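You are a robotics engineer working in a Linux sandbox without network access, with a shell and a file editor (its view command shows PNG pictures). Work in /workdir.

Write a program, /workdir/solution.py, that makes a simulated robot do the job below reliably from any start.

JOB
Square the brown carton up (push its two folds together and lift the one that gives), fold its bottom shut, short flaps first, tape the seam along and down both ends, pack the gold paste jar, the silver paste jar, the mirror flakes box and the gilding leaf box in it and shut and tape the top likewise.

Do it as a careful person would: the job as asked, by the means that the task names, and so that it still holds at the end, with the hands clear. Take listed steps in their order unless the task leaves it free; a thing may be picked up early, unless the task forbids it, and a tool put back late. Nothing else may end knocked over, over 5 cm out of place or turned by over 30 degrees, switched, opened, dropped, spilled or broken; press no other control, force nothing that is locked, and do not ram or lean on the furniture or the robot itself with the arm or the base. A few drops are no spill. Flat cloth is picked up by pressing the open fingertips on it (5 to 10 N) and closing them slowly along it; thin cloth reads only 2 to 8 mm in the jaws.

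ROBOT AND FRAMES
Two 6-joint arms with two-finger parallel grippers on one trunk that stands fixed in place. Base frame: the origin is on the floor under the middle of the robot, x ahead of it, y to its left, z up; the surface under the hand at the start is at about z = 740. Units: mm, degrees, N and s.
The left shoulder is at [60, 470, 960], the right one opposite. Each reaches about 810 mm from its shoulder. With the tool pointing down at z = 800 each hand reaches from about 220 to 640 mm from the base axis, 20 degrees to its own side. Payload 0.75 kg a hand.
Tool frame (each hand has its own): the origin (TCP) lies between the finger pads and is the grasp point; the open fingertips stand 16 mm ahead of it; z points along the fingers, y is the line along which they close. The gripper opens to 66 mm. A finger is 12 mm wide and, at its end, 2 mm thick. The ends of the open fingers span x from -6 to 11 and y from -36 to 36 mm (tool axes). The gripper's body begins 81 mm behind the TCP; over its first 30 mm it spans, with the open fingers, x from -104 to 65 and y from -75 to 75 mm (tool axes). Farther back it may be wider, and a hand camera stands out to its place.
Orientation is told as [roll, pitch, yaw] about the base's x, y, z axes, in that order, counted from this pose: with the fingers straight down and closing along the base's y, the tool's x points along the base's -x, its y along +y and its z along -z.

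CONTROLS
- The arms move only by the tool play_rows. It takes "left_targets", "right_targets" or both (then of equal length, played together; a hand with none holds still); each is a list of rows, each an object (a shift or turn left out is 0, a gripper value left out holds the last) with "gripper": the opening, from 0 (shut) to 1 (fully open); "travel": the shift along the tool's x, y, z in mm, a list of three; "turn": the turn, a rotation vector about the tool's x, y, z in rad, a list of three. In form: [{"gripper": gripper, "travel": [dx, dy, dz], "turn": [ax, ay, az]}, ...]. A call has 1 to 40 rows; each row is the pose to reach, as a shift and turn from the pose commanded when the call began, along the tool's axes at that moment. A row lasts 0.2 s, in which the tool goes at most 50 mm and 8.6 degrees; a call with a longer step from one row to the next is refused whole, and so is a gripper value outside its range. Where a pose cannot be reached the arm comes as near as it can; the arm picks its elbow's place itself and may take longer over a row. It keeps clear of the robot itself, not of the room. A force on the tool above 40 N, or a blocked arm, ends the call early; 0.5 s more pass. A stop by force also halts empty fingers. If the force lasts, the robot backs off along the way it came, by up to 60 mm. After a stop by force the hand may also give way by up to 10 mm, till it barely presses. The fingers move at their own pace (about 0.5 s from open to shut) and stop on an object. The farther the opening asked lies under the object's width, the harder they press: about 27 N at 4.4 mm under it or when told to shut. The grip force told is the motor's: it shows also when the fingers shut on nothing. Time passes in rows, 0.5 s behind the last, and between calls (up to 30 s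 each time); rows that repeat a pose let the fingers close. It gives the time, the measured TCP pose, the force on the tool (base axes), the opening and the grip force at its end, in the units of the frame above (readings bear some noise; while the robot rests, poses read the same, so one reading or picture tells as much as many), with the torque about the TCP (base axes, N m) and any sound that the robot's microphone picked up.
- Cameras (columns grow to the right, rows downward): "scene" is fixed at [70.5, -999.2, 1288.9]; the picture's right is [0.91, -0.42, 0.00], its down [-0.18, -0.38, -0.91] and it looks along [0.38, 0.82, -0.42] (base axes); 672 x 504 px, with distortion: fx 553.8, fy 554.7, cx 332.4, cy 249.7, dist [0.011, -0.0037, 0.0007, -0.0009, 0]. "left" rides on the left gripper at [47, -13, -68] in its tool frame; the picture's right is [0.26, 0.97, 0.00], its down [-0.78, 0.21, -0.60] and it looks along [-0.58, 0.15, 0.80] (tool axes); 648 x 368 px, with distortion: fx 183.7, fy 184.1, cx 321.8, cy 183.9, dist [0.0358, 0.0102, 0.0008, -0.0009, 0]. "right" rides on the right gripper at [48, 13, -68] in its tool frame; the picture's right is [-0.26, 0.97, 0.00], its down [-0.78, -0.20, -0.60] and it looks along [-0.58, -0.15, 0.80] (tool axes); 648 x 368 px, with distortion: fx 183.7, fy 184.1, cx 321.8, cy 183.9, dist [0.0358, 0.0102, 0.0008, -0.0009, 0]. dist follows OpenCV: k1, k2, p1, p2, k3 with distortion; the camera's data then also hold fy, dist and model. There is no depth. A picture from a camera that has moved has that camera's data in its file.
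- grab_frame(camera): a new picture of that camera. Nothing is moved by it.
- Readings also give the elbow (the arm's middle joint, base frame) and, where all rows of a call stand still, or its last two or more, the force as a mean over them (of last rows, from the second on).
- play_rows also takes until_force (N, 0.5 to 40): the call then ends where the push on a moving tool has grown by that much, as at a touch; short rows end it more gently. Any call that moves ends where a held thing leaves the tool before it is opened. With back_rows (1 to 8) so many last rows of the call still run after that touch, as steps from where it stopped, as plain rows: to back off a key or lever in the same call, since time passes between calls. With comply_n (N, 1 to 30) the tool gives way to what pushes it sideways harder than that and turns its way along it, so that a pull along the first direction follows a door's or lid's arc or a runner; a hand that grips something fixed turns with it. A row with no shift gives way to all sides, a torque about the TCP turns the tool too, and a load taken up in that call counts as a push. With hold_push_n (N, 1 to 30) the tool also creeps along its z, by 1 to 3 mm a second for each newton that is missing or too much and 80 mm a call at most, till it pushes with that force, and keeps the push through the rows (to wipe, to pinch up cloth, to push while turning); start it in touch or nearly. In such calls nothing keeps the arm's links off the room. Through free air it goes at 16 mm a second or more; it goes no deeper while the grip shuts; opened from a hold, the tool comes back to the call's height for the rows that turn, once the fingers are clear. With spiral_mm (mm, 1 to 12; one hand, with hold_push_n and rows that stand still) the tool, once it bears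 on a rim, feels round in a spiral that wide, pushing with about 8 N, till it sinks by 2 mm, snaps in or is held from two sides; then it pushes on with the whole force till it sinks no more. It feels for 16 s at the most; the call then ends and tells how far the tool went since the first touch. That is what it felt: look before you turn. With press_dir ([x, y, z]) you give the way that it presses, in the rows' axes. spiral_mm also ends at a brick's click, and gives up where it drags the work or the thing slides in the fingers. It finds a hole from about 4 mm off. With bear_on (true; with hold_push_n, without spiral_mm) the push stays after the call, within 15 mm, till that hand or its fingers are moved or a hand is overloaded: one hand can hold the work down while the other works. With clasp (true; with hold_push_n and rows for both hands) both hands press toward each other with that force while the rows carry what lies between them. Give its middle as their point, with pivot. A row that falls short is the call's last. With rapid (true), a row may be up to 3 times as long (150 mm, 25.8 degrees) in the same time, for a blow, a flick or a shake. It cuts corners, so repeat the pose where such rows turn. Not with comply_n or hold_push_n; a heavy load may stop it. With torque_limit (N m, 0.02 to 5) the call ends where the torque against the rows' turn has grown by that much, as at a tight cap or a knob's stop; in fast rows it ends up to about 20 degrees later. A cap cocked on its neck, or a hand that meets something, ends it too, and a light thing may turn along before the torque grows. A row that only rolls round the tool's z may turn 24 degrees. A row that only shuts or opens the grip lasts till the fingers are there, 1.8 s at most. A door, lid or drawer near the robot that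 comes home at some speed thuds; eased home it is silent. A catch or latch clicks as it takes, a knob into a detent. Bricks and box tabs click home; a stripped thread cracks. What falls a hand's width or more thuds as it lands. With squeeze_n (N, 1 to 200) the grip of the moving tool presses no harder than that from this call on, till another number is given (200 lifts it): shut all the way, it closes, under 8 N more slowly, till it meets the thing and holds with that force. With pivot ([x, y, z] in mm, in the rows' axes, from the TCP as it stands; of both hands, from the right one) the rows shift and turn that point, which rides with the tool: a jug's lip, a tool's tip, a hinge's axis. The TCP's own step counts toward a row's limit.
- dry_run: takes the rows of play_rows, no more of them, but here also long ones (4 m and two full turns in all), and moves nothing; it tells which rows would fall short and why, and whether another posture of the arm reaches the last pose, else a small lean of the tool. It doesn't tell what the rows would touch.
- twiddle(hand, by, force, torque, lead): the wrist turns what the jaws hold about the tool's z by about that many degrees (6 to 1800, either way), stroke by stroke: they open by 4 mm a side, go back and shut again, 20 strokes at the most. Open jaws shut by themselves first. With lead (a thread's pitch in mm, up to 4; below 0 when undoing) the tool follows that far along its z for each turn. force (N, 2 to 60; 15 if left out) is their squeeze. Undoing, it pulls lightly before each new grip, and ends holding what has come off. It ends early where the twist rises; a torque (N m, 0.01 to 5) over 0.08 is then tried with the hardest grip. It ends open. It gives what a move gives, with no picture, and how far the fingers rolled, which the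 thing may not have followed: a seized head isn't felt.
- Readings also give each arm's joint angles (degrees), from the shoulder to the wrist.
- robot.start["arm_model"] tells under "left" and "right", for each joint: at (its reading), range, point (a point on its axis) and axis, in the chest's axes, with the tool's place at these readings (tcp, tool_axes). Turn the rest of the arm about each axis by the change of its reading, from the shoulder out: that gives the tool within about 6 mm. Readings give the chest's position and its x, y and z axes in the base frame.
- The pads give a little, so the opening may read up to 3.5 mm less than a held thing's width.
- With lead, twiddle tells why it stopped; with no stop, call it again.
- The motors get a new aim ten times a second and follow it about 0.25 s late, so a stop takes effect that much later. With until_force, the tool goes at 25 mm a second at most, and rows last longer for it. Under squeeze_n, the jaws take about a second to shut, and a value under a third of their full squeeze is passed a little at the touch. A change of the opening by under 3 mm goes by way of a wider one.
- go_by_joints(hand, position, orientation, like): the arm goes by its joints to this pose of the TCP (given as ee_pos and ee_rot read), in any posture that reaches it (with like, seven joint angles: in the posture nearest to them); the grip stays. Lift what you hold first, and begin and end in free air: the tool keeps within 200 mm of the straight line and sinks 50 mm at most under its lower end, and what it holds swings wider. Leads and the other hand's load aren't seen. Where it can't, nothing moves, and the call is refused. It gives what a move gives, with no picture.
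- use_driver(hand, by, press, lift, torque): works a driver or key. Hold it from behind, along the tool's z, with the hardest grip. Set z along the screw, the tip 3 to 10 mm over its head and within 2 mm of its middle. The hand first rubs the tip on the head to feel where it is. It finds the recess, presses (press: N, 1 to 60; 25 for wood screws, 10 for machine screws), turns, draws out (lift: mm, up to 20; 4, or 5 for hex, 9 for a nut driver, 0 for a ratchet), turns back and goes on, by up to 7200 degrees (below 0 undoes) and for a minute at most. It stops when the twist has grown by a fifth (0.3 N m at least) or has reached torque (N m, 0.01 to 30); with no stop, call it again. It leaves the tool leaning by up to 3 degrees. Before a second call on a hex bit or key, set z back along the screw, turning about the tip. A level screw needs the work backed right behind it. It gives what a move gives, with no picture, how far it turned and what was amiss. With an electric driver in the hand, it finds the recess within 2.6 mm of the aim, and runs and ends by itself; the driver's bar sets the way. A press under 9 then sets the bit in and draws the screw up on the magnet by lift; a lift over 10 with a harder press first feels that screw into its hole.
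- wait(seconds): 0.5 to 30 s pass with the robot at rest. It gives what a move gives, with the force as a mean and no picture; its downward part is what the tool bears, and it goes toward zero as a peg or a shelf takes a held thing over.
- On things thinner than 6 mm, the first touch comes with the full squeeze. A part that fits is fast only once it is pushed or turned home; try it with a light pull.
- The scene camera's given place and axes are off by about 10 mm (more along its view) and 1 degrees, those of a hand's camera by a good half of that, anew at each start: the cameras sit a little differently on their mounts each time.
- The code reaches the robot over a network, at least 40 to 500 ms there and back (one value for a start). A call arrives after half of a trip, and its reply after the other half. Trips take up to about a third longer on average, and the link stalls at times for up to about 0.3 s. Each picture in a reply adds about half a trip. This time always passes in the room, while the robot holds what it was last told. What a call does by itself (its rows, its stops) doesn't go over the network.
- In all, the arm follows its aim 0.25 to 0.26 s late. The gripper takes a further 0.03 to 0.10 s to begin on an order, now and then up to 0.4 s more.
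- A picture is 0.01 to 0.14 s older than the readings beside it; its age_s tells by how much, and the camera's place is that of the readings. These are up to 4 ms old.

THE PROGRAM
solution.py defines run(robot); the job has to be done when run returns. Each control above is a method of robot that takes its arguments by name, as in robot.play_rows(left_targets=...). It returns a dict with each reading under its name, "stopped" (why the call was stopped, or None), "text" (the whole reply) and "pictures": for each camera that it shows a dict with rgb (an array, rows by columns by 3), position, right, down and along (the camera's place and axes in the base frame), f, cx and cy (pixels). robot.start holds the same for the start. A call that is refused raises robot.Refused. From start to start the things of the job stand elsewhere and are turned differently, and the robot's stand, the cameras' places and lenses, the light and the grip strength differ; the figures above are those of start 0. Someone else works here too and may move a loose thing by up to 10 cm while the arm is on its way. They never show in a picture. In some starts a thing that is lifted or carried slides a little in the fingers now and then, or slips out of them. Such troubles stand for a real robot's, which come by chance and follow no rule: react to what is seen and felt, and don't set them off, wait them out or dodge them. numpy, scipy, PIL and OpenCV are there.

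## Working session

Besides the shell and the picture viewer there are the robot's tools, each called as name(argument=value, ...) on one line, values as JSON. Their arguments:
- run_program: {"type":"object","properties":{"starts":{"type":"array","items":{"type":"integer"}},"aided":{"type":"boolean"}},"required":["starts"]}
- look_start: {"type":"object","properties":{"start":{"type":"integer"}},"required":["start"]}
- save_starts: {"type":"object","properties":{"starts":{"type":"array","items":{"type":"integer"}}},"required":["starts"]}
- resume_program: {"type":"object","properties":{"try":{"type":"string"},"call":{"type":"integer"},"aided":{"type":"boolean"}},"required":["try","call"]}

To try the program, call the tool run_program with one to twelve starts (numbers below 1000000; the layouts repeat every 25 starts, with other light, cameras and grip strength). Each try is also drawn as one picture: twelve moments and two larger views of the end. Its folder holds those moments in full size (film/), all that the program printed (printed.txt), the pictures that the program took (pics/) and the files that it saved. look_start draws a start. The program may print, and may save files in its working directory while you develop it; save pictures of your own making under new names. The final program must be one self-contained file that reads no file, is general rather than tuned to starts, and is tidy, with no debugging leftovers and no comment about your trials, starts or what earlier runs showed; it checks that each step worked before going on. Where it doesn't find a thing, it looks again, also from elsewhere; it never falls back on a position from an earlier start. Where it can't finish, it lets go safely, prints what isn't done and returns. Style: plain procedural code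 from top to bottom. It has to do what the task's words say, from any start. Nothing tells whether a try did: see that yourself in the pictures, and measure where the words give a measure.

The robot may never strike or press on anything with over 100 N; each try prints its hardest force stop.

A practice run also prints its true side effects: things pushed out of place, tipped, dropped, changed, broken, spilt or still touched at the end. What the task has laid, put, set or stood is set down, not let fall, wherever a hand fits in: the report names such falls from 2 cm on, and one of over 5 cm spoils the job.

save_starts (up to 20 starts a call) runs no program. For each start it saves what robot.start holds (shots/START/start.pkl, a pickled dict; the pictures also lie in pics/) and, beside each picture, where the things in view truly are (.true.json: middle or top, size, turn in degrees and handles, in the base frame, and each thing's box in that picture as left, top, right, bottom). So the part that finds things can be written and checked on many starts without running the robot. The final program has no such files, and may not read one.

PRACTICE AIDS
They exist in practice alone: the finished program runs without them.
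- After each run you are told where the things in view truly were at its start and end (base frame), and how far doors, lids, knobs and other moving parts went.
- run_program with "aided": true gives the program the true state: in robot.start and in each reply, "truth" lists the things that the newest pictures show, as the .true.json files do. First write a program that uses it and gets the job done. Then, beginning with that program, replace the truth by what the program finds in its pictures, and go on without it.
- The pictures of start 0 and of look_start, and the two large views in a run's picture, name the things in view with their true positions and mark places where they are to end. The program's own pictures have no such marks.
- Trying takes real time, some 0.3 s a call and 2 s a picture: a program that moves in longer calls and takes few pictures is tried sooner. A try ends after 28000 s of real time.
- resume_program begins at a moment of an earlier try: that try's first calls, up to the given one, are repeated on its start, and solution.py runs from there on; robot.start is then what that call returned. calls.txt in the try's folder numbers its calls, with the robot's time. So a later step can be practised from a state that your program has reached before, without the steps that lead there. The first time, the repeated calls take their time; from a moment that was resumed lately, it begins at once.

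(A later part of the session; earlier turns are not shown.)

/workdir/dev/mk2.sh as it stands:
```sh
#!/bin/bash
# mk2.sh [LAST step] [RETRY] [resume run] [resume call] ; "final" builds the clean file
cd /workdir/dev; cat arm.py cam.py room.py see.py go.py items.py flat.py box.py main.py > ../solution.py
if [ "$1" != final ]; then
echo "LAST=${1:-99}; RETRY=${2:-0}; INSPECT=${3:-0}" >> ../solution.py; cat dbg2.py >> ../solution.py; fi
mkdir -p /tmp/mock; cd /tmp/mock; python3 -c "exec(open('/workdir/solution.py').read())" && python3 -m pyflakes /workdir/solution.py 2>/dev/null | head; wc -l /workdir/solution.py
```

View /workdir/v/a.png

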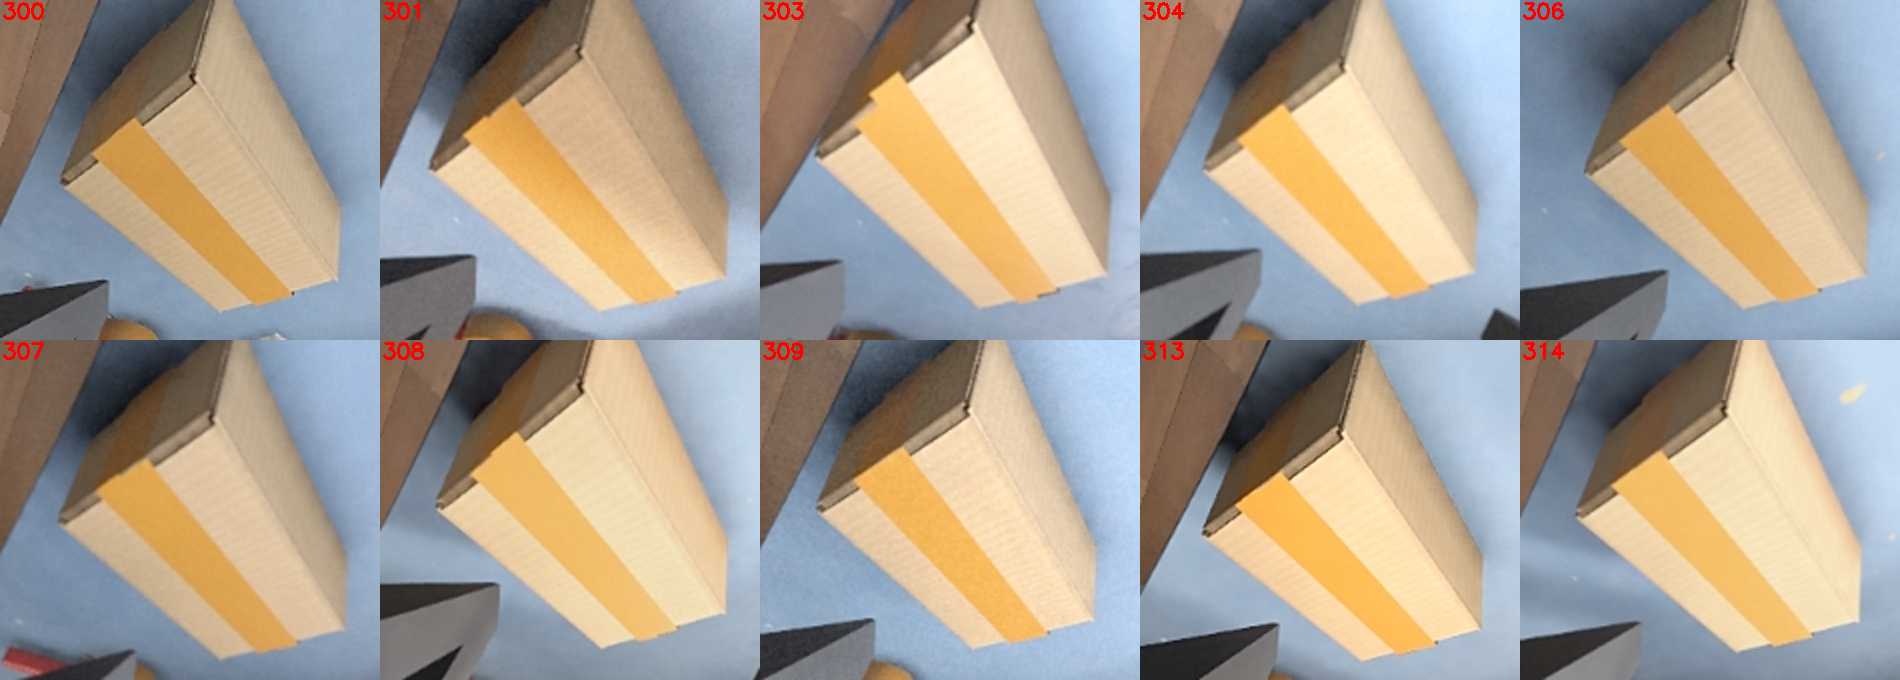

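```bash
cd /workdir/dev; cp /workdir/solution.py /workdir/dev/final_065.py; ./mk2.sh 99 1 1; cat dbg2.py; cat tr.sh o.sh
```

```text
2158 /workdir/solution.py


import pickle, time, sys, traceback, copy
np.set_printoptions(precision=1, suppress=True, linewidth=250)
OUT=open('out.txt','w'); TR=open('trace.txt','w'); NC=[0]; STATES={}; TRUE={}; FITS=open('fits.pkl','wb')
I=lambda v:'['+' '.join('%d'%round(x) for x in v)+']'
def P(*a): print(*a,file=OUT,flush=True); print('>>',*a,file=TR,flush=True)
def state(): return copy.deepcopy({k:v for k,v in S.items() if k not in('robot','last')})
def where():
    fs=[f for f in traceback.extract_stack() if f.name in TOP]; return '>'.join(f.name[:4] for f in fs[:-1])+''.join(f'>{f.name}:{f.lineno}' for f in fs[-1:])
TOP='drag survey take_item put_aside slide_flat raise_fold stand_up shut_flaps crease_short fold_short raise_long hold_short_and_fold_long take_gun put_gun_back tape_seam turn_over splay pack get_clear find_carton find bring_back lay_tape'.split()
def gauge(p,yaw=0):
    g=S.get('gauge',(0*Z,np.eye(3))); return np.r_[g[0]+g[1]@vec(*p),yaw+turn_of(g[1])[2]]
def cpose(T):
    a=None
    for n,f in(('left wall',0),('right wall',0),('back wall',1)):
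        if n in T: a=180-T[n]['now'] if f else T[n]['now']
    if a is None: return
    c,s=cs(a); A=[];B=[]
    mid={'left':vec(-100-1.7*s,0,1.7*c),'right':vec(100+1.7*s,0,-1.7*c),'front':vec(-70*c,0,-70*s-1.7),'back':vec(70*c,0,70*s+1.7)}
    for w,m in mid.items():
        n='brown carton' if w=='front' else w+' wall'
        if n in T: A.append(m);B.append(T[n]['centre'])
        for e,k in(('top',1),('bottom',-1)):
            n=f'{w} {e} flap'
            if n in T: A.append(m+Y*k*(45.5 if w in('front','back') else 41.6)); B.append(T[n]['pivot'])
    if len(A)<4: return
    A=np.array(A);B=np.array(B); R=Rot.align_vectors(B-B.mean(0),A-A.mean(0))[0].as_matrix()
    return B.mean(0)-R@A.mean(0),R,a
def ctrue():
    c=cpose(TRUE)
    if not c: return np.zeros(6)
    p,R,a=c; lie=abs(R[2,2])>.7
    g=gauge(p-lie*70*cs(a)[0]*R[:,0],np.degrees(np.arctan2(R[1,0],R[0,0])))
    return vec(g[0],g[1],g[3] if lie else wrap(g[3],180),a if lie or R[2,1]>0 else 180-a,p[2]-740,np.degrees(np.arccos(min(1,abs(R[2,2 if lie else 1])))))
def tstr():
    T=TRUE; s='C'+I(ctrue())
    for e in('bottom','top'): s+=' '+e[0].upper()+':'+','.join(f"{T[f'{w} {e} flap']['now']:.0f}" if f'{w} {e} flap' in T else '' for w in('left','right','front','back'))
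    return s
def true_at(n):
    t=TRUE.get(n); return gauge(t['centre'],t['yaw'])[[0,1,3]] if t else np.full(3,9999)
def gstr():
    t=TRUE.get('red tape gun')
    if t is None: return ''
    G0=compose(tool('right'),GUN_HELD); c=gauge(t['centre'])[:3]; hd=gauge(t['handles'][0])[:3]
    def res(x):
        R=rot(x,1)@G0[1]; hz=np.abs(R[2])@vec(*t['size'])
        return np.r_[c+R@vec(-93,-17,0)-hd,1.5*(np.degrees(np.arccos(R[2,2]))-t['tilt']),hz-np.ptp(t['foot_top_z']),.02*x]
    G=c,rot(least_squares(res,np.zeros(3)).x,1)@G0[1]; d=compose(inverse(G0),G); o,F=rim(ctrue() if ctrue().any() else None)
    return f" gun{I(d[0]+d[1]@GUN_GRIP-GUN_GRIP)}{I(turn_of(d[1]))} roller{I((G[0]+G[1]@ROLLER-o-BOARD*Z)@F)}"
def istr():
    o,F=rim(ctrue()); return ' '.join(f"{n[:3]}{I((gauge(TRUE[n]['centre'])[:3]-o)@F)}t{TRUE[n]['tilt']}" for n in ITEMS if n in TRUE and n not in S['items'])
class Spy:
    def __init__(s,r): s.r=r; s.start=r.start; s.Refused=r.Refused
    def __getattr__(s,n):
        def f(**k):
            x=getattr(s.r,n)(**k); NC[0]+=1
            if n!='grab_frame': TRUE.clear()
            TRUE.update({t['name'].replace('brown carton ', ''): t for t in x.get('truth',[])})
            if x.get('stopped'): P(f'#{NC[0]} STOPPED',where(),x['stopped'][:160])
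            if x.get('heard') and x['heard'].replace('rip','').strip(', '): P(f'#{NC[0]} heard',where(),x['heard'])
            if n=='grab_frame': cv2.imwrite(f"s{NC[0]:03d}_{k['camera']}.jpg",x['pictures'][k['camera']]['rgb'][...,::-1])
            elif len(S['aim'])==2:
                S['last']=x; t=f"#{NC[0]} {x['time_s']:.0f}s {where()} "
                for h in SIDE:
                    if h+'_targets' in k or n=='wait': t+=f"{h[0].upper()}{I(tool(h)[0])}e{I(tool(h)[0]-aim(h)[0])}F{I(x[h+'_contact_force'])}w{width(h):.1f}{'g%d'%x[h+'_grasp_force'] if 'take_gun' in t else ''} q{true_joints(h)[2]:.0f} "
                    if np.abs(true_joints(h)-S['aim'][h]).max()>12 and len(k.get(h+'_targets',[]))<40: P(f'#{NC[0]} JOINTS',where(),h,I(true_joints(h)),I(S['aim'][h]))
                print(t+tstr()+(gstr() if S['holds']['right']=='gun' else '')+' '+(istr() if 'pack' in t or 'take_item' in t or 'put_aside' in t else ''),x.get('heard') or '',file=TR,flush=True)
            return x
        return f
def spy(name,after):
    f=globals()[name]
    def g(*a,**k):
        r=f(*a,**k); after(r,*a,**k); return r
    globals()[name]=g
SAVED={}
def dump(kind,args,views,r,true):
    for v in views:
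        if 'id' not in v: v['id']=len(SAVED); SAVED[v['id']]=1; pickle.dump(('view',{k:x for k,x in v.items() if k=='rgb' or not(isinstance(x,np.ndarray) and x.size>999) and k!='balls'}),FITS)
    st=state()
    for k in('room','clutter'):
        if k in st: st[k]=np.uint8(np.minimum(st[k],255))
    pickle.dump((kind,dict(args=args,views=[v['id'] for v in views],S=st,r=r,true=true,where=where(),n=NC[0],T=dict(TRUE))),FITS); FITS.flush()
def after_cal(r,views):
    t=ctrue(); R=rot(Z,r[0][2]-t[2])
    if t.any(): S['gauge']=(vec(*r[0][:2],0)-R@vec(*t[:2],0),R)
    P('calibrated',r[0]-t[:3],round(r[1],2)); dump('cal',(),views,r,t)
def after_carton(r,stance,x,views,wide=1):
    t=ctrue(); P(f"  #{NC[0]} fit {where()} w{wide} {I(r[0])} sh{r[1]:.2f} err{r[0][:4]-t[:4] if t.any() else ''} {tstr()[tstr().index('B:'):] if len(x)>4 else ''}"); dump('carton',(stance,x,wide),views,r,t)
def after_item(r,name,at,views):
    if 'spot_item' in [f.name for f in traceback.extract_stack()]: return
    e=r[0]-true_at(name); e[2]=wrap(e[2],180)*('box' in name); P(f"  #{NC[0]} {name[:3]} {where()} {I(r[0])} moved{I(r[0]-at)} sh{r[1]:.2f} err{I(e)}"); dump('item',(name,at),views,r,true_at(name))
def after_gun(r,at,views): P(f"  #{NC[0]} gun {I(r[0])} moved{I(r[0]-at)} sh{r[1]:.2f} err{r[0]-true_at('red tape gun')}"); dump('gun',(at,),views,r,true_at('red tape gun'))
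spy('calibrate',after_cal); spy('fit_carton',after_carton); spy('fit_item',after_item); spy('fit_gun',after_gun); spy('spot_item',lambda r,n,v:after_item(r,n,r[0],v))
spy('missing',lambda r,v:r and P(f'  #{NC[0]} MISSING',where(),r))
spy('check_gun',lambda r,*c:P(f'  #{NC[0]} slid',I(S['roller']),gstr()))
def after_fit(r,shape,x0,sigma,views,*a):
    if 'check_gun' in shape.__qualname__ and not x0.any(): P(f'  #{NC[0]} slid fit',I(r[0]),round(r[1],2)); dump('held',(),views,r,gstr())
spy('fit',after_fit)
class Halt(BaseException): pass
def traced(k,name,f):
    def g():
        STATES[NC[0]]=(k,state()); pickle.dump(STATES,open('states.pkl','wb')); P(f"== #{NC[0]} {S['last']['time_s']:.0f}s {name} {tstr()}",istr() if k>7 else '')
        if k>LAST: raise Halt
        try: f()
        except Exception as e:
            P('TROUBLE',repr(e),[(f.name,f.lineno) for f in traceback.extract_tb(e.__traceback__)][1:7])
            if not RETRY: raise Halt
            raise
    return name,g
STEPS=[traced(k,*s) for k,s in enumerate(STEPS)]
run0=run
def run(robot):
    global STEPS,resync,begin
    t=time.time()
    if robot.start['time_s']>1:
        import glob,re
        c=[(f,int(n)) for f in glob.glob('/workdir/runs/0[4-9]*/out.txt')+glob.glob('/workdir/runs/1*/out.txt') for n,s in re.findall(r'== #(\d+) (\d+)s',open(f).read()) if abs(int(s)-robot.start['time_s'])<3]
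        c=[(pickle.load(open(f.replace('out.txt','states.pkl'),'rb'))[n],n,f) for f,n in sorted(c)]
        (k,st),NC[0],f=min(c,key=lambda c:sum(np.linalg.norm(fk(h,c[0][1]['aim'][h]-c[0][1]['offset'][h])[0]-robot.start[h+'_ee_pos']) for h in SIDE))
        P('resumed',f); STEPS=STEPS[k:]; r0=resync; n=[0]
        def begin(r): S.update(gain=dict.fromkeys(("left","right","scene"),(1,1)),needed=[],size=dict(ITEMS),packed={},maybe=[],faint=[],point={h:0*Z for h in SIDE}); S.update(st,robot=r,last=r.start)
        def resync(h):
            n[0]+=1
            if n[0]>2: r0(h)
    if 'experiment' in globals(): STEPS=[traced(0,'exp',experiment),traced(999,'end',None)]
    try: run0(Spy(robot))
    except Halt: print('halt')
    except Exception: P(traceback.format_exc()); print('EXC')
    if INSPECT and S['stance']!='lying' and not any(S['holds'].values()):
        o,F=rim(); travel(REST,OPEN)
        for u,w,hd in (150,-70,145),(-160,-30,10): travel({'right':(o+F@vec(u,w,25),slant(F,0,0,hd))}); cv2.imwrite(f'end{u}.png',look('right')[0]['rgb'][...,::-1])
    P('END',tstr(),istr() if len(S.get('at',()))>4 else '',"real",round(time.time()-t),"calls",NC[0],'sim',S['last']['time_s'])
#!/bin/bash
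# tr.sh run_glob from to [sed-removal letter B/T/BT]
f=$(ls -d /workdir/runs/$1/)trace.txt
awk -v a=$2 -v b=$3 '{ if (match($0,/#[0-9]+/)) n=substr($0,RSTART+1,RLENGTH-1)+0; if (n>=a && n<=b) print }' $f | sed -E "s/ [${4:-X}]:[^ ]*//g; s/>find_carton:[0-9]+/>fc/" | cut -c1-${W:-210}
#!/bin/bash
# o.sh run [grep pattern]
for d in /workdir/runs/$1*/; do echo "--- $(basename $d)"; grep -E "${2:-.}" $d/out.txt | cut -c1-${W:-200}; done
```

run_program(starts=[303,328], aided=true)

```text
start 303: the program ran to its end; ended at 596 s after 353 calls; force stops 0; side effects: none; picture: runs/066_start303/film.png
truly, at the start (base frame, mm): brown carton middle [456.0, -247.0, 742.0], turned -28.0 degrees; gold paste jar middle [372.0, -47.0, 758.0], turned 172.0 degrees; brown carton inside top [437.0, -282.0, 813.0], turned -28.0 degrees; silver paste jar middle [566.0, -46.0, 758.0], turned 27.0 degrees; mirror flakes box middle [453.0, -38.0, 757.0], turned -89.0 degrees; gilding leaf box middle [463.0, 127.0, 754.0], turned -19.0 degrees; brown carton left bottom flap middle [393.0, -302.0, 748.0], turned to 0.0 degrees (shut 90.0, open 0.0); brown carton front bottom flap middle [418.0, -319.0, 742.0], turned to 0.0 degrees (shut 90.0, open 0.0); brown carton left wall middle [429.0, -233.0, 748.0], turned to 2.0 degrees (shut 90.0, open 0.0); brown carton back bottom flap middle [542.0, -384.0, 751.0], turned to 0.0 degrees (shut 90.0, open 0.0); brown carton right bottom flap middle [571.0, -394.0, 744.0], turned to -0.0 degrees (shut 90.0, open 0.0); brown carton back wall middle [580.0, -312.0, 751.0], turned to 178.0 degrees (shut 90.0, open 0.0); red tape gun middle [501.0, -562.0, 769.0], turned 20.0 degrees; brown carton left top flap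 middle [465.0, -164.0, 748.0], turned to 0.0 degrees (shut 90.0, open 0.0); brown carton front top flap middle [493.0, -175.0, 742.0], turned to 0.0 degrees (shut 90.0, open 0.0); brown carton back top flap middle [617.0, -240.0, 751.0], turned to 0.0 degrees (shut 90.0, open 0.0)
truly, at the end (base frame, mm): brown carton middle [397.0, 39.0, 856.0], turned 161.0 degrees; gold paste jar middle [547.0, 202.0, 758.0], turned -158.0 degrees; brown carton inside top [374.0, -29.0, 896.0], turned 161.0 degrees; silver paste jar middle [587.0, -128.0, 758.0], turned 20.0 degrees; mirror flakes box middle [380.0, 164.0, 757.0], turned -63.0 degrees; gilding leaf box middle [479.0, 151.0, 754.0], turned -35.0 degrees; brown carton right wall middle [278.0, 4.0, 856.0], turned to 90.5 degrees (shut 90.0, open 0.0); brown carton right bottom flap middle [312.0, -7.0, 898.0], turned to 91.1 degrees (shut 90.0, open 0.0); brown carton right top flap middle [278.0, 4.0, 779.0], turned to 0.0 degrees (shut 90.0, open 0.0); brown carton back bottom flap middle [364.0, -63.0, 902.0], turned to 90.2 degrees (shut 90.0, open 0.0); brown carton front bottom flap middle [386.0, 6.0, 902.0], turned to 90.4 degrees (shut 90.0, open 0.0); brown carton back wall middle [352.0, -97.0, 856.0], turned to 89.5 degrees (shut 90.0, open 0.0); brown carton back top flap middle [352.0, -97.0, 775.0], turned to 0.1 degrees (shut 90.0, open 0.0); brown carton left bottom flap middle [437.0, -51.0, 897.0], turned to 92.3 degrees (shut 90.0, open 0.0); brown carton front top flap middle [397.0, 39.0, 775.0], turned to 0.7 degrees (shut 90.0, open 0.0); brown carton left wall middle [471.0, -62.0, 856.0], turned to 90.5 degrees (shut 90.0, open 0.0)
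truly, parts that move: brown carton left bottom flap turns from 90 (shut) to 0 (open) degrees: 0 at the start, 0 to 154.6 on the way, 92.3 at the end; brown carton front bottom flap turns from 90 (shut) to 0 (open) degrees: 0 at the start, -0.9 to 90.4 on the way, 90.4 at the end; brown carton left wall turns from 90 (shut) to 0 (open) degrees: 2 at the start, 2 to 135 on the way, 90.5 at the end; brown carton back bottom flap turns from 90 (shut) to 0 (open) degrees: 0 at the start, -9.4 to 90.5 on the way, 90.2 at the end; brown carton right bottom flap turns from 90 (shut) to 0 (open) degrees: -0 at the start, -0 to 156.2 on the way, 91.1 at the end; brown carton back wall turns from 90 (shut) to 0 (open) degrees: 178 at the start, 45 to 178 on the way, 89.5 at the end; brown carton left top flap turns from 90 (shut) to 0 (open) degrees: 0 at the start, 0 to 0 on the way, 0 at the end; brown carton front top flap turns from 90 (shut) to 0 (open) degrees: 0 at the start, 0 to 1.4 on the way, 0.7 at the end
Stopped: I can't reach the tape gun. Not done: tape the bottom, turn it over, open the top, pack the gold paste jar, pack the silver paste jar, pack the mirror flakes box, pack the gilding leaf box, fold the top shut, tape the top.

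start 328: the program ran to its end; ended at 1000 s after 582 calls; force stops 0; side effects: none; picture: runs/066_start328/film.png
truly, at the start (base frame, mm): brown carton middle [456.0, -247.0, 742.0], turned -28.0 degrees; gold paste jar middle [372.0, -47.0, 758.0], turned 172.0 degrees; brown carton inside top [437.0, -282.0, 813.0], turned -28.0 degrees; silver paste jar middle [566.0, -46.0, 758.0], turned 27.0 degrees; mirror flakes box middle [453.0, -38.0, 757.0], turned -89.0 degrees; gilding leaf box middle [463.0, 127.0, 754.0], turned -19.0 degrees; brown carton left bottom flap middle [393.0, -302.0, 748.0], turned to 0.0 degrees (shut 90.0, open 0.0); brown carton front bottom flap middle [418.0, -319.0, 742.0], turned to 0.0 degrees (shut 90.0, open 0.0); brown carton left wall middle [429.0, -233.0, 748.0], turned to 2.0 degrees (shut 90.0, open 0.0); brown carton back bottom flap middle [542.0, -384.0, 751.0], turned to 0.0 degrees (shut 90.0, open 0.0); brown carton left top flap middle [465.0, -164.0, 748.0], turned to 0.0 degrees (shut 90.0, open 0.0); brown carton back wall middle [580.0, -312.0, 751.0], turned to 178.0 degrees (shut 90.0, open 0.0); brown carton right bottom flap middle [571.0, -394.0, 744.0], turned to -0.0 degrees (shut 90.0, open 0.0); brown carton front top flap middle [493.0, -175.0, 742.0], turned to 0.0 degrees (shut 90.0, open 0.0); red tape gun middle [501.0, -562.0, 769.0], turned 20.0 degrees; brown carton back top flap middle [617.0, -240.0, 751.0], turned to 0.0 degrees (shut 90.0, open 0.0)
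truly, at the end (base frame, mm): brown carton middle [392.0, 34.0, 787.0], turned -16.0 degrees; brown carton left wall middle [274.0, -7.0, 787.0], turned to 89.8 degrees (shut 90.0, open 0.0); brown carton left top flap middle [308.0, -16.0, 829.0], turned to 90.0 degrees (shut 90.0, open 0.0); brown carton back top flap middle [362.0, -70.0, 833.0], turned to 90.2 degrees (shut 90.0, open 0.0); brown carton front top flap middle [382.0, 0.0, 833.0], turned to 90.3 degrees (shut 90.0, open 0.0); brown carton back wall middle [352.0, -104.0, 787.0], turned to 90.2 degrees (shut 90.0, open 0.0); brown carton back bottom flap middle [362.0, -70.0, 742.0], turned to 90.0 degrees (shut 90.0, open 0.0); brown carton right wall middle [469.0, -63.0, 787.0], turned to 89.8 degrees (shut 90.0, open 0.0)
truly, parts that move: brown carton left bottom flap turns from 90 (shut) to 0 (open) degrees: 0 at the start, 0 to 154 on the way, 89.7 at the end; brown carton front bottom flap turns from 90 (shut) to 0 (open) degrees: 0 at the start, -0.8 to 90.4 on the way, 90 at the end; brown carton left wall turns from 90 (shut) to 0 (open) degrees: 2 at the start, 2 to 135 on the way, 89.8 at the end; brown carton back bottom flap turns from 90 (shut) to 0 (open) degrees: 0 at the start, -8.7 to 90.4 on the way, 90 at the end; brown carton left top flap turns from 90 (shut) to 0 (open) degrees: 0 at the start, 0 to 124.7 on the way, 90 at the end; brown carton back wall turns from 90 (shut) to 0 (open) degrees: 178 at the start, 45 to 178 on the way, 90.2 at the end; brown carton right bottom flap turns from 90 (shut) to 0 (open) degrees: -0 at the start, -0 to 152.3 on the way, 89.7 at the end; brown carton front top flap turns from 90 (shut) to 0 (open) degrees: 0 at the start, -94.9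 to 90.3 on the way, 90.3 at the end
```

```bash
cd /workdir/dev; W=220 ./o.sh 066_start303 'TROUBLE|STOPPED|heard|gun|slid|==|calib|JOINTS' | uniq; W=220 ./o.sh 066_start328 'TROUBLE|STOPPED|heard|gun|slid|calib' | grep -v crease_short | uniq
```

```text
--- 066_start303
== #2 2s look the table over C[456 -247 -28 2 6 0] B:0,-0,0,0 T:0,,0,0 
calibrated [ 0.  -3.6 -0.5] 0.92
  #27 gun [499 -567 21] moved[-1 3 1] sh0.56 err[ 0.2 -0.7  1.6]
== #27 40s square the carton up C[456 -251 -28 2 6 0] B:0,-0,0,0 T:0,,0,0 
  #29 gil slid>put_>take>find:991 [465 128 159] moved[1 -2 -2] sh0.45 err[-1 5 -2]
  #31 gil slid>put_>take>find:991 [465 127 160] moved[0 -1 1] sh0.37 err[-1 4 -1]
  #40 gil slid>put_>find:991 [484 150 -35] moved[4 0 2] sh0.49 err[1 2 0]
  #42 sil slid>put_>take>find:991 [570 -48 -7] moved[1 1 0] sh0.72 err[3 2 0]
  #44 sil slid>put_>take>find:991 [571 -48 3] moved[0 1 10] sh0.28 err[3 3 0]
  #48 sil slid>put_>take>find:991 [570 -49 -5] moved[0 -1 2] sh0.55 err[2 2 0]
  #50 sil slid>put_>take>find:991 [570 -49 -6] moved[0 0 -1] sh0.74 err[2 2 0]
  #52 sil slid>put_>take>find:991 [571 -48 -6] moved[0 1 0] sh0.21 err[3 3 0]
  #61 sil slid>put_>find:991 [591 -130 29] moved[1 0 -4] sh0.72 err[3 2 0]
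  #63 mir slid>put_>take>find:991 [453 -42 89] moved[-1 -3 -1] sh0.67 err[-2 0 -2]
  #65 mir slid>put_>take>find:991 [453 -46 86] moved[0 -4 -3] sh0.44 err[-2 -5 -5]
  #74 mir slid>put_>find:991 [385 159 -64] moved[5 -1 5] sh0.52 err[1 -2 -1]
  #76 gol slid>put_>take>find:991 [376 -49 1] moved[3 -2 14] sh0.70 err[2 1 0]
  #78 gol slid>put_>take>find:991 [375 -51 5] moved[-1 -2 5] sh0.44 err[1 -1 0]
  #87 gol slid>put_>find:991 [551 203 -40] moved[1 3 -11] sh0.57 err[0 5 0]
  #91 fit >slide_flat:1407 w1 [456 -251 -28 2] sh0.89 err[ 0.1 -0.1  0.1  0.4] 
  #104 fit >slide_flat:1407 w1 [355 -201 -28 3] sh0.81 err[-0.6 -0.9  0.4  0.6] 
== #142 238s stand it bottom up C[419 -198 -91 87 74 0] B:0,0,0,0 T:0,0,0,0 
== #158 270s fold the bottom shut C[380 -27 -19 94 116 0] B:0,0,0,0 T:0,0,1,-2 
#179 STOPPED shut>crease_short:1646 stopped in row 2 (right hand): the held thing left the tool; the commanded pose is now the measured one
== #224 373s tape the bottom C[388 -30 -12 89 116 0] B:92,89,52,52 T:0,0,1,-0 
  #226 gun [498 -566 21] moved[-1 0 0] sh0.49 err[-0.5 -0.4  1.4]
  #233 slid fit [1 3 2 1 7 -1] 0.61
  #233 slid [-1 0 -22]  gun[2 1 0][1 5 0] roller[360 -471 -134]
  #242 slid fit [-1 5 -11 -1 3 -3] 0.87
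  #242 slid [-1 0 -19]  gun[5 0 -6][-1 4 0] roller[93 -4 31]
#287 heard tape>lay_tape:1858 snap, rip
TROUBLE Trouble("the tape didn't stick to the carton's near end") [('tape_seam', 1875), ('lay_tape', 1858), ('tape_near_end', 1826)]
#292 heard get_>put_gun_back:1768 snap
#293 STOPPED get_>put_gun_back:1768 stopped in row 11 (right hand): the held thing left the tool; the commanded pose is now the measured one
#293 heard get_>put_gun_back:1768 thud
#293 JOINTS get_>put_gun_back:1768 right [-35 -4 107 45 62 102] [-34 19 128 77 32 57]
#294 JOINTS get_>put_gun_back:1768 right [-36 -4 107 45 62 102] [-34 19 128 77 32 57]
  #300 gun [498 -566 21] moved[0 0 0] sh0.00 err[ -9501.2 -10565.4  -9978.1]
  #304 gun [498 -566 21] moved[0 0 0] sh0.00 err[ 146.6  241.3 -150.6]
  #304 gun [433 165 140] moved[3 5 0] sh0.00 err[ 82.2 973.1 -31.8]
  #308 gun [498 -566 21] moved[0 0 0] sh0.00 err[ 146.6  241.3 -150.6]
  #308 gun [351 -800 154] moved[-4 10 -2] sh0.57 err[ -0.4   7.4 -17.2]
== #312 529s tape the bottom C[405 -33 -8 90 116 0] B:92,91,90,90 T:0,0,1,0 
TROUBLE Trouble("I can't reach the tape gun") [('tape_seam', 1874), ('take_gun', 1739), ('gun_grasp', 1733)]
== #333 561s tape the bottom C[376 -32 -19 90 116 0] B:92,91,90,90 T:,0,1,0 
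TROUBLE Trouble("I can't reach the tape gun") [('tape_seam', 1874), ('take_gun', 1739), ('gun_grasp', 1733)]
== #339 568s tape the bottom C[376 -32 -19 90 116 0] B:92,91,90,90 T:,0,1,0 
TROUBLE Trouble("I can't reach the tape gun") [('tape_seam', 1874), ('take_gun', 1739), ('gun_grasp', 1733)]
== #345 576s tape the bottom C[376 -32 -19 90 116 0] B:92,91,90,90 T:,0,1,0 
TROUBLE Trouble("I can't reach the tape gun") [('tape_seam', 1874), ('take_gun', 1739), ('gun_grasp', 1733)]
--- 066_start328
calibrated [ 1.1 -4.5 -0.7] 0.95
  #27 gun [499 -568 21] moved[-6 7 9] sh0.61 err[ 0.9 -1.   1.9]
  #29 gil slid>put_>take>find:991 [464 127 161] moved[0 0 1] sh0.81 err[-5 5 1]
  #31 gil slid>put_>take>find:991 [463 127 161] moved[0 0 0] sh0.70 err[-5 5 1]
  #40 gil slid>put_>find:991 [482 152 -38] moved[2 2 0] sh0.88 err[-5 3 0]
  #42 sil slid>put_>take>find:991 [571 -50 -17] moved[2 0 -1] sh0.88 err[1 2 0]
  #44 sil slid>put_>take>find:991 [571 -50 -21] moved[0 0 -5] sh0.74 err[2 2 0]
  #53 sil slid>put_>find:991 [590 -133 30] moved[0 -3 -3] sh0.77 err[2 2 0]
  #55 mir slid>put_>take>find:991 [453 -39 90] moved[-1 1 -1] sh0.84 err[-4 3 -1]
  #57 mir slid>put_>take>find:991 [454 -40 90] moved[1 0 0] sh0.88 err[-3 3 -1]
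  #66 mir slid>put_>find:991 [382 161 -69] moved[2 1 0] sh0.88 err[-5 3 0]
  #68 gol slid>put_>take>find:991 [373 -48 9] moved[0 1 4] sh0.88 err[-3 2 0]
  #70 gol slid>put_>take>find:991 [373 -48 8] moved[0 0 0] sh0.86 err[-2 2 0]
  #79 gol slid>put_>find:991 [554 201 -34] moved[4 1 -5] sh0.80 err[-4 4 0]
  #83 fit >slide_flat:1407 w1 [457 -250 -28 2] sh0.75 err[0.4 1.4 0.  0.5] 
  #96 fit >slide_flat:1407 w1 [358 -194 -29 2] sh0.81 err[ 2.2  2.1  0.1 -0.1] 
  #219 gun [499 -567 21] moved[0 1 0] sh0.42 err[ 0.5 -0.   1.7]
  #227 slid fit [3 5 -8 -3 2 -2] 0.72
  #227 slid [2 0 -12]  gun[0 2 -1][0 3 -1] roller[389 -435 -127]
  #239 slid fit [2 1 -5 -1 2 -3] 0.84
  #239 slid [0 0 -11]  gun[3 0 -4][-1 2 0] roller[95 -2 37]
#274 heard tape>lay_tape:1860 snap
  #285 gun [506 -566 21] moved[7 1 0] sh0.44 err[0.7 0.1 1.5]
  #289 gun [506 -566 21] moved[7 1 0] sh0.45 err[ 0.7 -0.1  1.5]
  #289 gun [506 -566 21] moved[-4 -1 1] sh0.44 err[ 0.7 -0.1  1.5]
  #514 gun [506 -566 21] moved[0 0 0] sh0.44 err[ 0.6 -0.   1.5]
  #522 slid fit [3 5 -10 -2 1 -2] 0.7
  #522 slid [2 0 -12]  gun[-1 1 -1][-1 3 0] roller[418 -420 -54]
  #531 slid fit [7 2 -6 -2 3 -7] 0.82
  #531 slid [2 0 -14]  gun[8 1 -3][0 3 -1] roller[93 2 34]
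#561 heard tape>lay_tape:1860 snap
  #572 gun [504 -570 18] moved[5 -3 -3] sh0.51 err[ 0.8 -0.4  1.1]
```

```bash
cd /workdir/dev; W=250 ./tr.sh 066_start303 224 298 BT
```

```text
>>   #224 fit shut>fc w1 [388 -28 -12 90 88 87 49 48] sh0.80 err[-0.2  1.2 -0.2  0.5]
>> == #224 373s tape the bottom C[388 -30 -12 89 116 0] 
#225 382s tape>take_gun:1739 R[440 -606 816]e[-1 1 -1]F[0 0 4]w52.9g0 q127 C[388 -29 -12 89 116 0]  
>>   #226 gun [498 -566 21] moved[-1 0 0] sh0.49 err[-0.5 -0.4  1.4]
#227 383s tape>take_gun:1746 R[438 -607 803]e[-1 0 0]F[0 -2 2]w52.9g0 q128 C[388 -29 -12 89 116 0]  
#228 384s tape>take_gun:1748 R[439 -607 765]e[-1 -1 0]F[-4 2 4]w52.9g0 q127 C[388 -29 -12 89 116 0]  
#229 386s tape>take_gun:1750 R[439 -607 755]e[0 -1 0]F[-4 2 4]w52.9g0 q127 C[388 -29 -12 89 116 0]  
#230 387s tape>take_gun:1752 R[440 -608 755]e[0 -1 0]F[-5 3 6]w21.6g33 q127 C[388 -29 -12 89 116 0]  
#231 389s tape>take_gun:1760 R[438 -607 804]e[-2 0 -2]F[5 -2 -10]w21.6g33 q128 C[388 -29 -12 89 116 0] gun[2 1 0][1 5 0] roller[360 -471 -134]  
>>   #233 slid fit [1 3 2 1 7 -1] 0.61
>>   #233 slid [-1 0 -22]  gun[2 1 0][1 5 0] roller[360 -471 -134]
#234 398s tape>lay_tape:1832 L[353 -21 1008]e[1 0 1]F[-3 8 0]w66.1 q75 R[422 -143 1174]e[0 0 -2]F[1 1 -8]w21.6 q79 C[388 -29 -12 89 116 0] gun[4 1 -5][-1 4 0] roller[89 -104 54]  
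>>   #237 fit tape>lay_tape:1832 w1 [390 -28 -11 88 88 86 55 47] sh0.62 err[ 2.5  1.4  0.2 -1.4]
#238 403s tape>lay_tape:1834 L[353 -22 929]e[1 -1 5]F[0 -2 11]w66.1 q83 C[388 -29 -12 89 116 0] gun[4 0 -6][-3 4 0] roller[88 -104 57]  
#239 404s tape>lay_tape:1835 L[352 -21 921]e[0 0 -1]F[1 -2 17]w66.1 q83 C[388 -29 -12 89 116 0] gun[4 0 -6][-3 4 0] roller[88 -104 57]  
#240 407s tape>lay_tape:1836 L[351 -21 921]e[-1 0 -1]F[1 -2 19]w66.1 q83 R[447 -46 1153]e[0 1 -3]F[-8 -8 -10]w21.6 q61 C[388 -29 -12 90 116 0] gun[5 0 -6][-2 4 0] roller[93 -4 31]  
>>   #242 slid fit [-1 5 -11 -1 3 -3] 0.87
>>   #242 slid [-1 0 -19]  gun[5 0 -6][-1 4 0] roller[93 -4 31]
#243 409s tape>lay_tape:1838 R[448 -46 1153]e[1 0 -3]F[1 0 -4]w21.6 q61 C[388 -30 -12 90 116 0] gun[6 0 -5][-1 4 0] roller[93 -5 31]  
#244 411s tape>lay_tape:1838 L[351 -21 921]e[-1 0 -1]F[0 -1 20]w66.1 q83 R[481 -49 1138]e[0 1 -3]F[-10 -7 -10]w21.6 q57 C[388 -30 -12 90 116 0] gun[5 0 -6][-1 4 0] roller[126 0 16]  
#245 412s tape>lay_tape:1839 R[482 -50 1138]e[1 0 -2]F[1 2 -4]w21.6 q57 C[388 -30 -12 90 116 0] gun[5 0 -6][-1 4 0] roller[129 -1 17]  
#246 414s tape>lay_tape:1839 L[351 -21 921]e[-1 0 -1]F[0 0 18]w66.1 q83 R[517 -58 1075]e[0 1 -3]F[-10 -6 -8]w21.6 q55 C[388 -30 -12 90 116 0] gun[5 1 -5][-2 3 0] roller[128 -3 -49]  
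#247 415s tape>lay_tape:1839 R[518 -58 1076]e[0 1 -2]F[-6 -4 -8]w21.6 q55 C[388 -30 -12 90 116 0] gun[5 1 -5][-2 4 0] roller[129 -2 -48]  
#248 416s tape>lay_tape:1839 L[351 -21 921]e[-1 0 -1]F[0 0 20]w66.1 q83 R[509 -57 1076]e[1 0 -2]F[12 9 0]w21.6 q58 C[388 -30 -12 90 116 0] gun[6 1 -5][-2 3 0] roller[118 -3 -49]  
#249 417s tape>lay_tape:1839 R[509 -56 1076]e[1 0 -2]F[-2 -2 -6]w21.6 q58 C[388 -30 -12 90 116 0] gun[5 1 -5][2 4 -1] roller[118 1 -48]  
#250 419s tape>lay_tape:1839 L[351 -21 921]e[-1 0 -1]F[-1 0 19]w66.1 q83 R[491 -55 1077]e[5 -4 -1]F[15 7 -2]w21.6 q63 C[388 -30 -12 90 116 0] gun[6 1 -4][-3 4 3] roller[116 -6 -48]  rip
#251 420s tape>lay_tape:1839 R[491 -55 1076]e[5 -4 -2]F[10 4 -1]w21.6 q63 C[388 -30 -12 90 116 0] gun[6 1 -4][-2 4 3] roller[116 -6 -49]  
#252 421s tape>lay_tape:1839 L[355 -20 921]e[3 1 -1]F[1 -6 18]w66.1 q83 R[485 -50 1076]e[-2 1 -2]F[14 6 -3]w22.4 q63 C[388 -30 -12 90 116 0] gun[6 2 -5][-3 3 5] roller[115 -5 -49]  
#253 423s tape>lay_tape:1839 L[356 -20 921]e[4 1 -1]F[0 -5 20]w66.1 q83 R[484 -49 1092]e[-2 2 -2]F[-3 -8 -9]w22.4 q60 C[388 -30 -12 90 116 0] gun[6 2 -5][-2 3 5] roller[114 -4 -34]  rip
#254 424s tape>lay_tape:1839 R[484 -49 1092]e[-2 2 -2]F[12 4 0]w22.4 q59 C[388 -30 -12 90 116 0] gun[7 2 -5][-2 3 5] roller[114 -4 -34]  
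#255 426s tape>lay_tape:1839 L[356 -19 921]e[4 1 0]F[0 -3 19]w66.1 q83 R[485 -49 1111]e[-1 3 -4]F[-4 -9 -10]w22.4 q54 C[388 -30 -12 90 116 0] gun[6 1 -5][-2 3 6] roller[115 -2 -14]  rip
#256 426s tape>lay_tape:1840 R[485 -49 1111]e[-1 3 -4]F[12 5 1]w22.4 q54 C[388 -30 -12 90 116 0] gun[6 1 -5][-2 3 6] roller[114 -3 -14]  
#257 429s tape>lay_tape:1840 L[356 -19 921]e[4 2 0]F[2 -1 19]w66.1 q83 R[474 -47 1133]e[-3 2 0]F[2 1 -8]w22.4 q53 C[388 -30 -12 90 116 0] gun[6 1 -5][-2 3 4] roller[103 0 9]  
#258 431s tape>lay_tape:1841 L[354 -20 921]e[2 1 -1]F[0 2 18]w66.1 q83 R[443 -43 1136]e[0 -1 2]F[9 8 4]w21.6 q64 C[388 -30 -12 90 116 0] gun[6 0 -5][-2 3 2] roller[80 -3 11]  
#259 433s tape>lay_tape:1842 L[354 -20 921]e[2 1 -1]F[2 2 18]w66.1 q83 R[440 -44 1135]e[1 -2 7]F[7 5 10]w21.6 q66 C[388 -30 -12 90 116 0] gun[6 0 -5][-3 3 3] roller[81 -2 11]  rip
#260 435s tape>lay_tape:1843 L[354 -20 921]e[2 1 -1]F[1 2 18]w66.1 q83 R[406 -37 1134]e[3 -2 6]F[6 5 10]w21.6 q71 C[388 -30 -12 90 116 0] gun[7 1 -5][-2 2 3] roller[48 -6 10]  rip
#261 437s tape>lay_tape:1844 L[353 -22 963]e[1 -1 1]F[1 0 -4]w66.1 q80 C[388 -30 -12 90 116 0] gun[7 1 -6][-1 2 2] roller[45 -6 10]  
#262 443s tape>lay_tape:1846 L[400 39 956]e[1 1 0]F[1 0 3]w0.0 q99 C[388 -30 -12 90 116 0] gun[7 1 -6][-2 2 3] roller[46 -6 10]  
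>>   #265 fit tape>lay_tape:1847 w1 [386 -32 -8 94 90 90 88 83] sh0.84 err[-1.4 -2.8  3.9  4.8]
#266 447s tape>lay_tape:1850 L[400 41 918]e[0 2 -2]F[-2 1 17]w0.0 q101 C[388 -30 -12 90 116 0] gun[7 1 -6][-2 2 2] roller[44 -6 10]  
#267 452s tape>lay_tape:1852 L[400 40 918]e[0 2 -2]F[-1 1 18]w0.0 q101 R[295 -13 1134]e[3 -3 6]F[5 6 8]w21.6 q83 C[388 -30 -12 90 116 0] gun[6 0 -5][-3 0 3] roller[-67 -11 10]  rip, rip, rip, rip
#268 455s tape>lay_tape:1854 L[400 40 918]e[0 2 -2]F[0 1 19]w0.0 q101 R[169 12 1080]e[2 -1 1]F[2 0 6]w22.1 q100 C[388 -30 -12 90 116 0] gun[4 -2 -4][-3 0 6] roller[-78 -13 10]  
#269 456s tape>lay_tape:1855 L[400 40 918]e[0 2 -2]F[-1 2 19]w0.0 q101 R[159 14 1079]e[2 0 1]F[2 -6 1]w22.1 q100 C[388 -30 -12 90 116 0] gun[3 -2 -4][-3 0 6] roller[-89 -13 10]  
#270 458s tape>lay_tape:1856 L[400 40 918]e[0 2 -2]F[-3 1 19]w0.0 q101 R[155 15 1079]e[0 0 -2]F[0 1 -1]w21.8 q101 C[388 -30 -12 90 116 0] gun[5 -3 -4][-3 0 2] roller[-90 -13 10]  
#271 460s tape>lay_tape:1857 L[400 40 918]e[0 2 -2]F[-2 1 19]w0.0 q101 R[112 22 1061]e[0 0 -2]F[2 -6 -5]w21.6 q100 C[388 -30 -12 90 116 0] gun[5 -3 -4][-2 0 1] roller[-125 -15 0]  
#272 462s tape>lay_tape:1858 L[400 40 918]e[0 2 -2]F[-1 1 18]w0.0 q101 R[99 24 1025]e[-1 0 -2]F[0 0 -2]w21.6 q103 C[388 -30 -12 90 116 0] gun[5 -3 -4][-1 0 0] roller[-128 -13 -26]  
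#273 463s tape>lay_tape:1858 L[400 40 918]e[0 2 -2]F[-1 1 19]w0.0 q101 R[108 22 1025]e[-1 -1 -1]F[-2 8 -6]w21.6 q104 C[388 -30 -12 90 116 0] gun[5 -3 -3][-2 0 0] roller[-119 -14 -25]  
#274 465s tape>lay_tape:1858 L[400 40 918]e[0 2 -2]F[2 0 18]w0.0 q101 R[121 21 1039]e[-5 1 0]F[-7 8 -4]w21.8 q104 C[388 -30 -12 90 116 0] gun[5 -5 -3][-1 -1 -4] roller[-117 -14 -23]  
#275 466s tape>lay_tape:1858 L[397 39 918]e[-2 1 -2]F[0 2 17]w0.0 q101 R[125 20 1040]e[-1 0 1]F[-8 10 -4]w22.4 q104 C[388 -30 -12 90 116 0] gun[5 -4 -3][1 -1 -6] roller[-116 -14 -26]  
#276 468s tape>lay_tape:1858 L[397 39 918]e[-3 0 -2]F[0 2 17]w0.0 q101 R[126 20 1030]e[0 1 1]F[-10 3 2]w22.4 q105 C[388 -30 -11 90 116 0] gun[5 -5 -3][0 -1 -6] roller[-117 -14 -37]  
#277 469s tape>lay_tape:1858 L[397 39 918]e[-3 0 -2]F[0 2 19]w0.0 q101 R[126 20 1022]e[0 0 2]F[-8 2 1]w22.4 q106 C[388 -30 -11 90 116 0] gun[5 -5 -3][0 -1 -6] roller[-117 -13 -45]  
#278 470s tape>lay_tape:1858 L[397 39 918]e[-3 0 -2]F[-3 2 18]w0.0 q101 R[100 25 1025]e[0 0 -2]F[4 -7 -4]w22.7 q103 C[388 -30 -11 90 116 0] gun[5 -4 -3][1 -2 -6] roller[-143 -15 -42]  
#279 472s tape>lay_tape:1858 L[397 39 918]e[-2 0 -2]F[-3 1 17]w0.0 q101 R[108 22 1024]e[-1 -1 -2]F[-3 7 -5]w22.7 q104 C[388 -30 -11 90 116 0] gun[5 -4 -3][0 -2 -6] roller[-135 -19 -42]  
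#280 473s tape>lay_tape:1858 L[398 39 918]e[-2 0 -2]F[1 0 18]w0.0 q101 R[125 20 1036]e[-2 0 -3]F[-5 7 -6]w22.7 q104 C[388 -30 -11 90 116 0] gun[5 -4 -3][1 -2 -6] roller[-117 -16 -29]  
#281 474s tape>lay_tape:1858 L[396 38 917]e[-3 -1 -2]F[3 0 19]w0.0 q101 R[126 19 1038]e[0 -1 -1]F[-9 8 -5]w22.7 q104 C[388 -30 -11 90 116 0] gun[6 -4 -3][0 -1 -6] roller[-116 -15 -29]  
#282 476s tape>lay_tape:1858 L[396 37 917]e[-4 -1 -2]F[2 -1 19]w0.0 q101 R[127 20 1030]e[0 0 1]F[-8 2 2]w22.7 q105 C[389 -30 -11 90 116 0] gun[5 -5 -3][1 -3 -6] roller[-118 -17 -38]  
#283 477s tape>lay_tape:1858 L[396 37 917]e[-4 -1 -2]F[2 0 20]w0.0 q101 R[127 20 1021]e[0 0 1]F[-10 2 1]w22.7 q106 C[389 -30 -11 90 116 0] gun[5 -5 -2][3 -3 -7] roller[-118 -16 -46]  
#284 478s tape>lay_tape:1858 L[397 38 918]e[-2 0 -2]F[-4 1 19]w0.0 q101 R[102 36 1025]e[0 1 -1]F[2 -7 -4]w22.7 q100 C[389 -30 -11 90 116 0] gun[6 -6 -2][2 -2 -6] roller[-146 -7 -44]  
#285 480s tape>lay_tape:1858 L[397 39 918]e[-2 0 -2]F[-3 1 17]w0.0 q101 R[109 34 1025]e[-2 0 -1]F[-2 7 -6]w22.4 q101 C[389 -30 -11 90 116 0] gun[5 -5 -3][3 -3 -6] roller[-138 -9 -44]  
#286 482s tape>lay_tape:1858 L[398 39 918]e[-2 0 -2]F[1 0 17]w0.0 q101 R[127 29 1036]e[-1 -1 -3]F[-4 8 -6]w22.4 q102 C[389 -30 -11 90 116 0] gun[5 -6 -3][3 -3 -6] roller[-119 -9 -31]  
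>> #287 heard tape>lay_tape:1858 snap, rip
#287 483s tape>lay_tape:1858 L[397 38 918]e[-2 0 -2]F[3 -1 21]w0.0 q101 R[128 29 1037]e[-1 -1 -2]F[-9 6 -5]w22.4 q102 C[389 -30 -11 90 116 0] gun[5 -5 -3][2 -3 -6] roller[-118 -9 -30]  snap, rip
#288 484s tape>lay_tape:1858 L[397 38 917]e[-3 -1 -2]F[3 -1 19]w0.0 q101 R[129 31 1030]e[1 0 1]F[-9 2 2]w22.4 q103 C[389 -30 -11 90 116 0] gun[4 -6 -3][3 -3 -6] roller[-119 -7 -39]  
#289 485s tape>lay_tape:1858 L[397 38 917]e[-3 -1 -2]F[3 -2 21]w0.0 q101 R[129 31 1022]e[1 0 2]F[-9 2 2]w22.4 q103 C[389 -30 -11 90 116 0] gun[5 -6 -3][3 -4 -6] roller[-119 -9 -47]  rip
>> TROUBLE Trouble("the tape didn't stick to the carton's near end") [('tape_seam', 1875), ('lay_tape', 1858), ('tape_near_end', 1826)]
#290 487s >get_clear:1986 L[399 74 979]e[0 0 0]F[6 -3 -2]w0.0 q103 C[403 -33 -9 90 116 0] gun[5 -6 -2][3 -3 -7] roller[-120 -7 -47]  
#291 490s >get_clear:1986 R[96 7 1077]e[0 0 -1]F[1 0 -8]w22.4 q102 C[405 -33 -8 90 116 0] gun[5 -6 -4][3 -3 -6] roller[-162 -30 10]  
>> #292 heard get_>put_gun_back:1768 snap
#292 499s get_>put_gun_back:1768 R[416 -532 1126]e[-24 75 313]F[-4 2 -8]w21.8 q99 C[405 -33 -8 90 116 0] gun[8 0 1][1 4 -4] roller[260 -367 171]  snap
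>> #293 STOPPED get_>put_gun_back:1768 stopped in row 11 (right hand): the held thing left the tool; the commanded pose is now the measured one
>> #293 heard get_>put_gun_back:1768 thud
>> #293 JOINTS get_>put_gun_back:1768 right [-35 -4 107 45 62 102] [-34 19 128 77 32 57]
#293 502s get_>put_gun_back:1768 R[454 -598 1049]e[14 9 237]F[1 0 -4]w0.0 q107 C[405 -33 -8 90 116 0]  thud
>> #294 JOINTS get_>put_gun_back:1768 right [-36 -4 107 45 62 102] [-34 19 128 77 32 57]
#294 503s get_>put_gun_back:1768 C[405 -33 -8 90 116 0]  
#295 504s get_>put_gun_back:1768 C[405 -33 -8 90 116 0]  
#296 506s >get_clear:1986 L[401 109 1040]e[1 -1 0]F[0 -1 -3]w0.0 q102 C[405 -33 -8 90 116 0]  
#297 508s >get_clear:1986 R[431 -609 1120]e[1 1 5]F[0 1 -3]w0.0 q98 C[405 -33 -8 90 116 0]  
#298 509s get_>put_gun_back:1775 R[429 -610 1121]e[-1 0 6]F[3 -1 0]w52.9 q98 C[405 -33 -8 90 116 0]  
```

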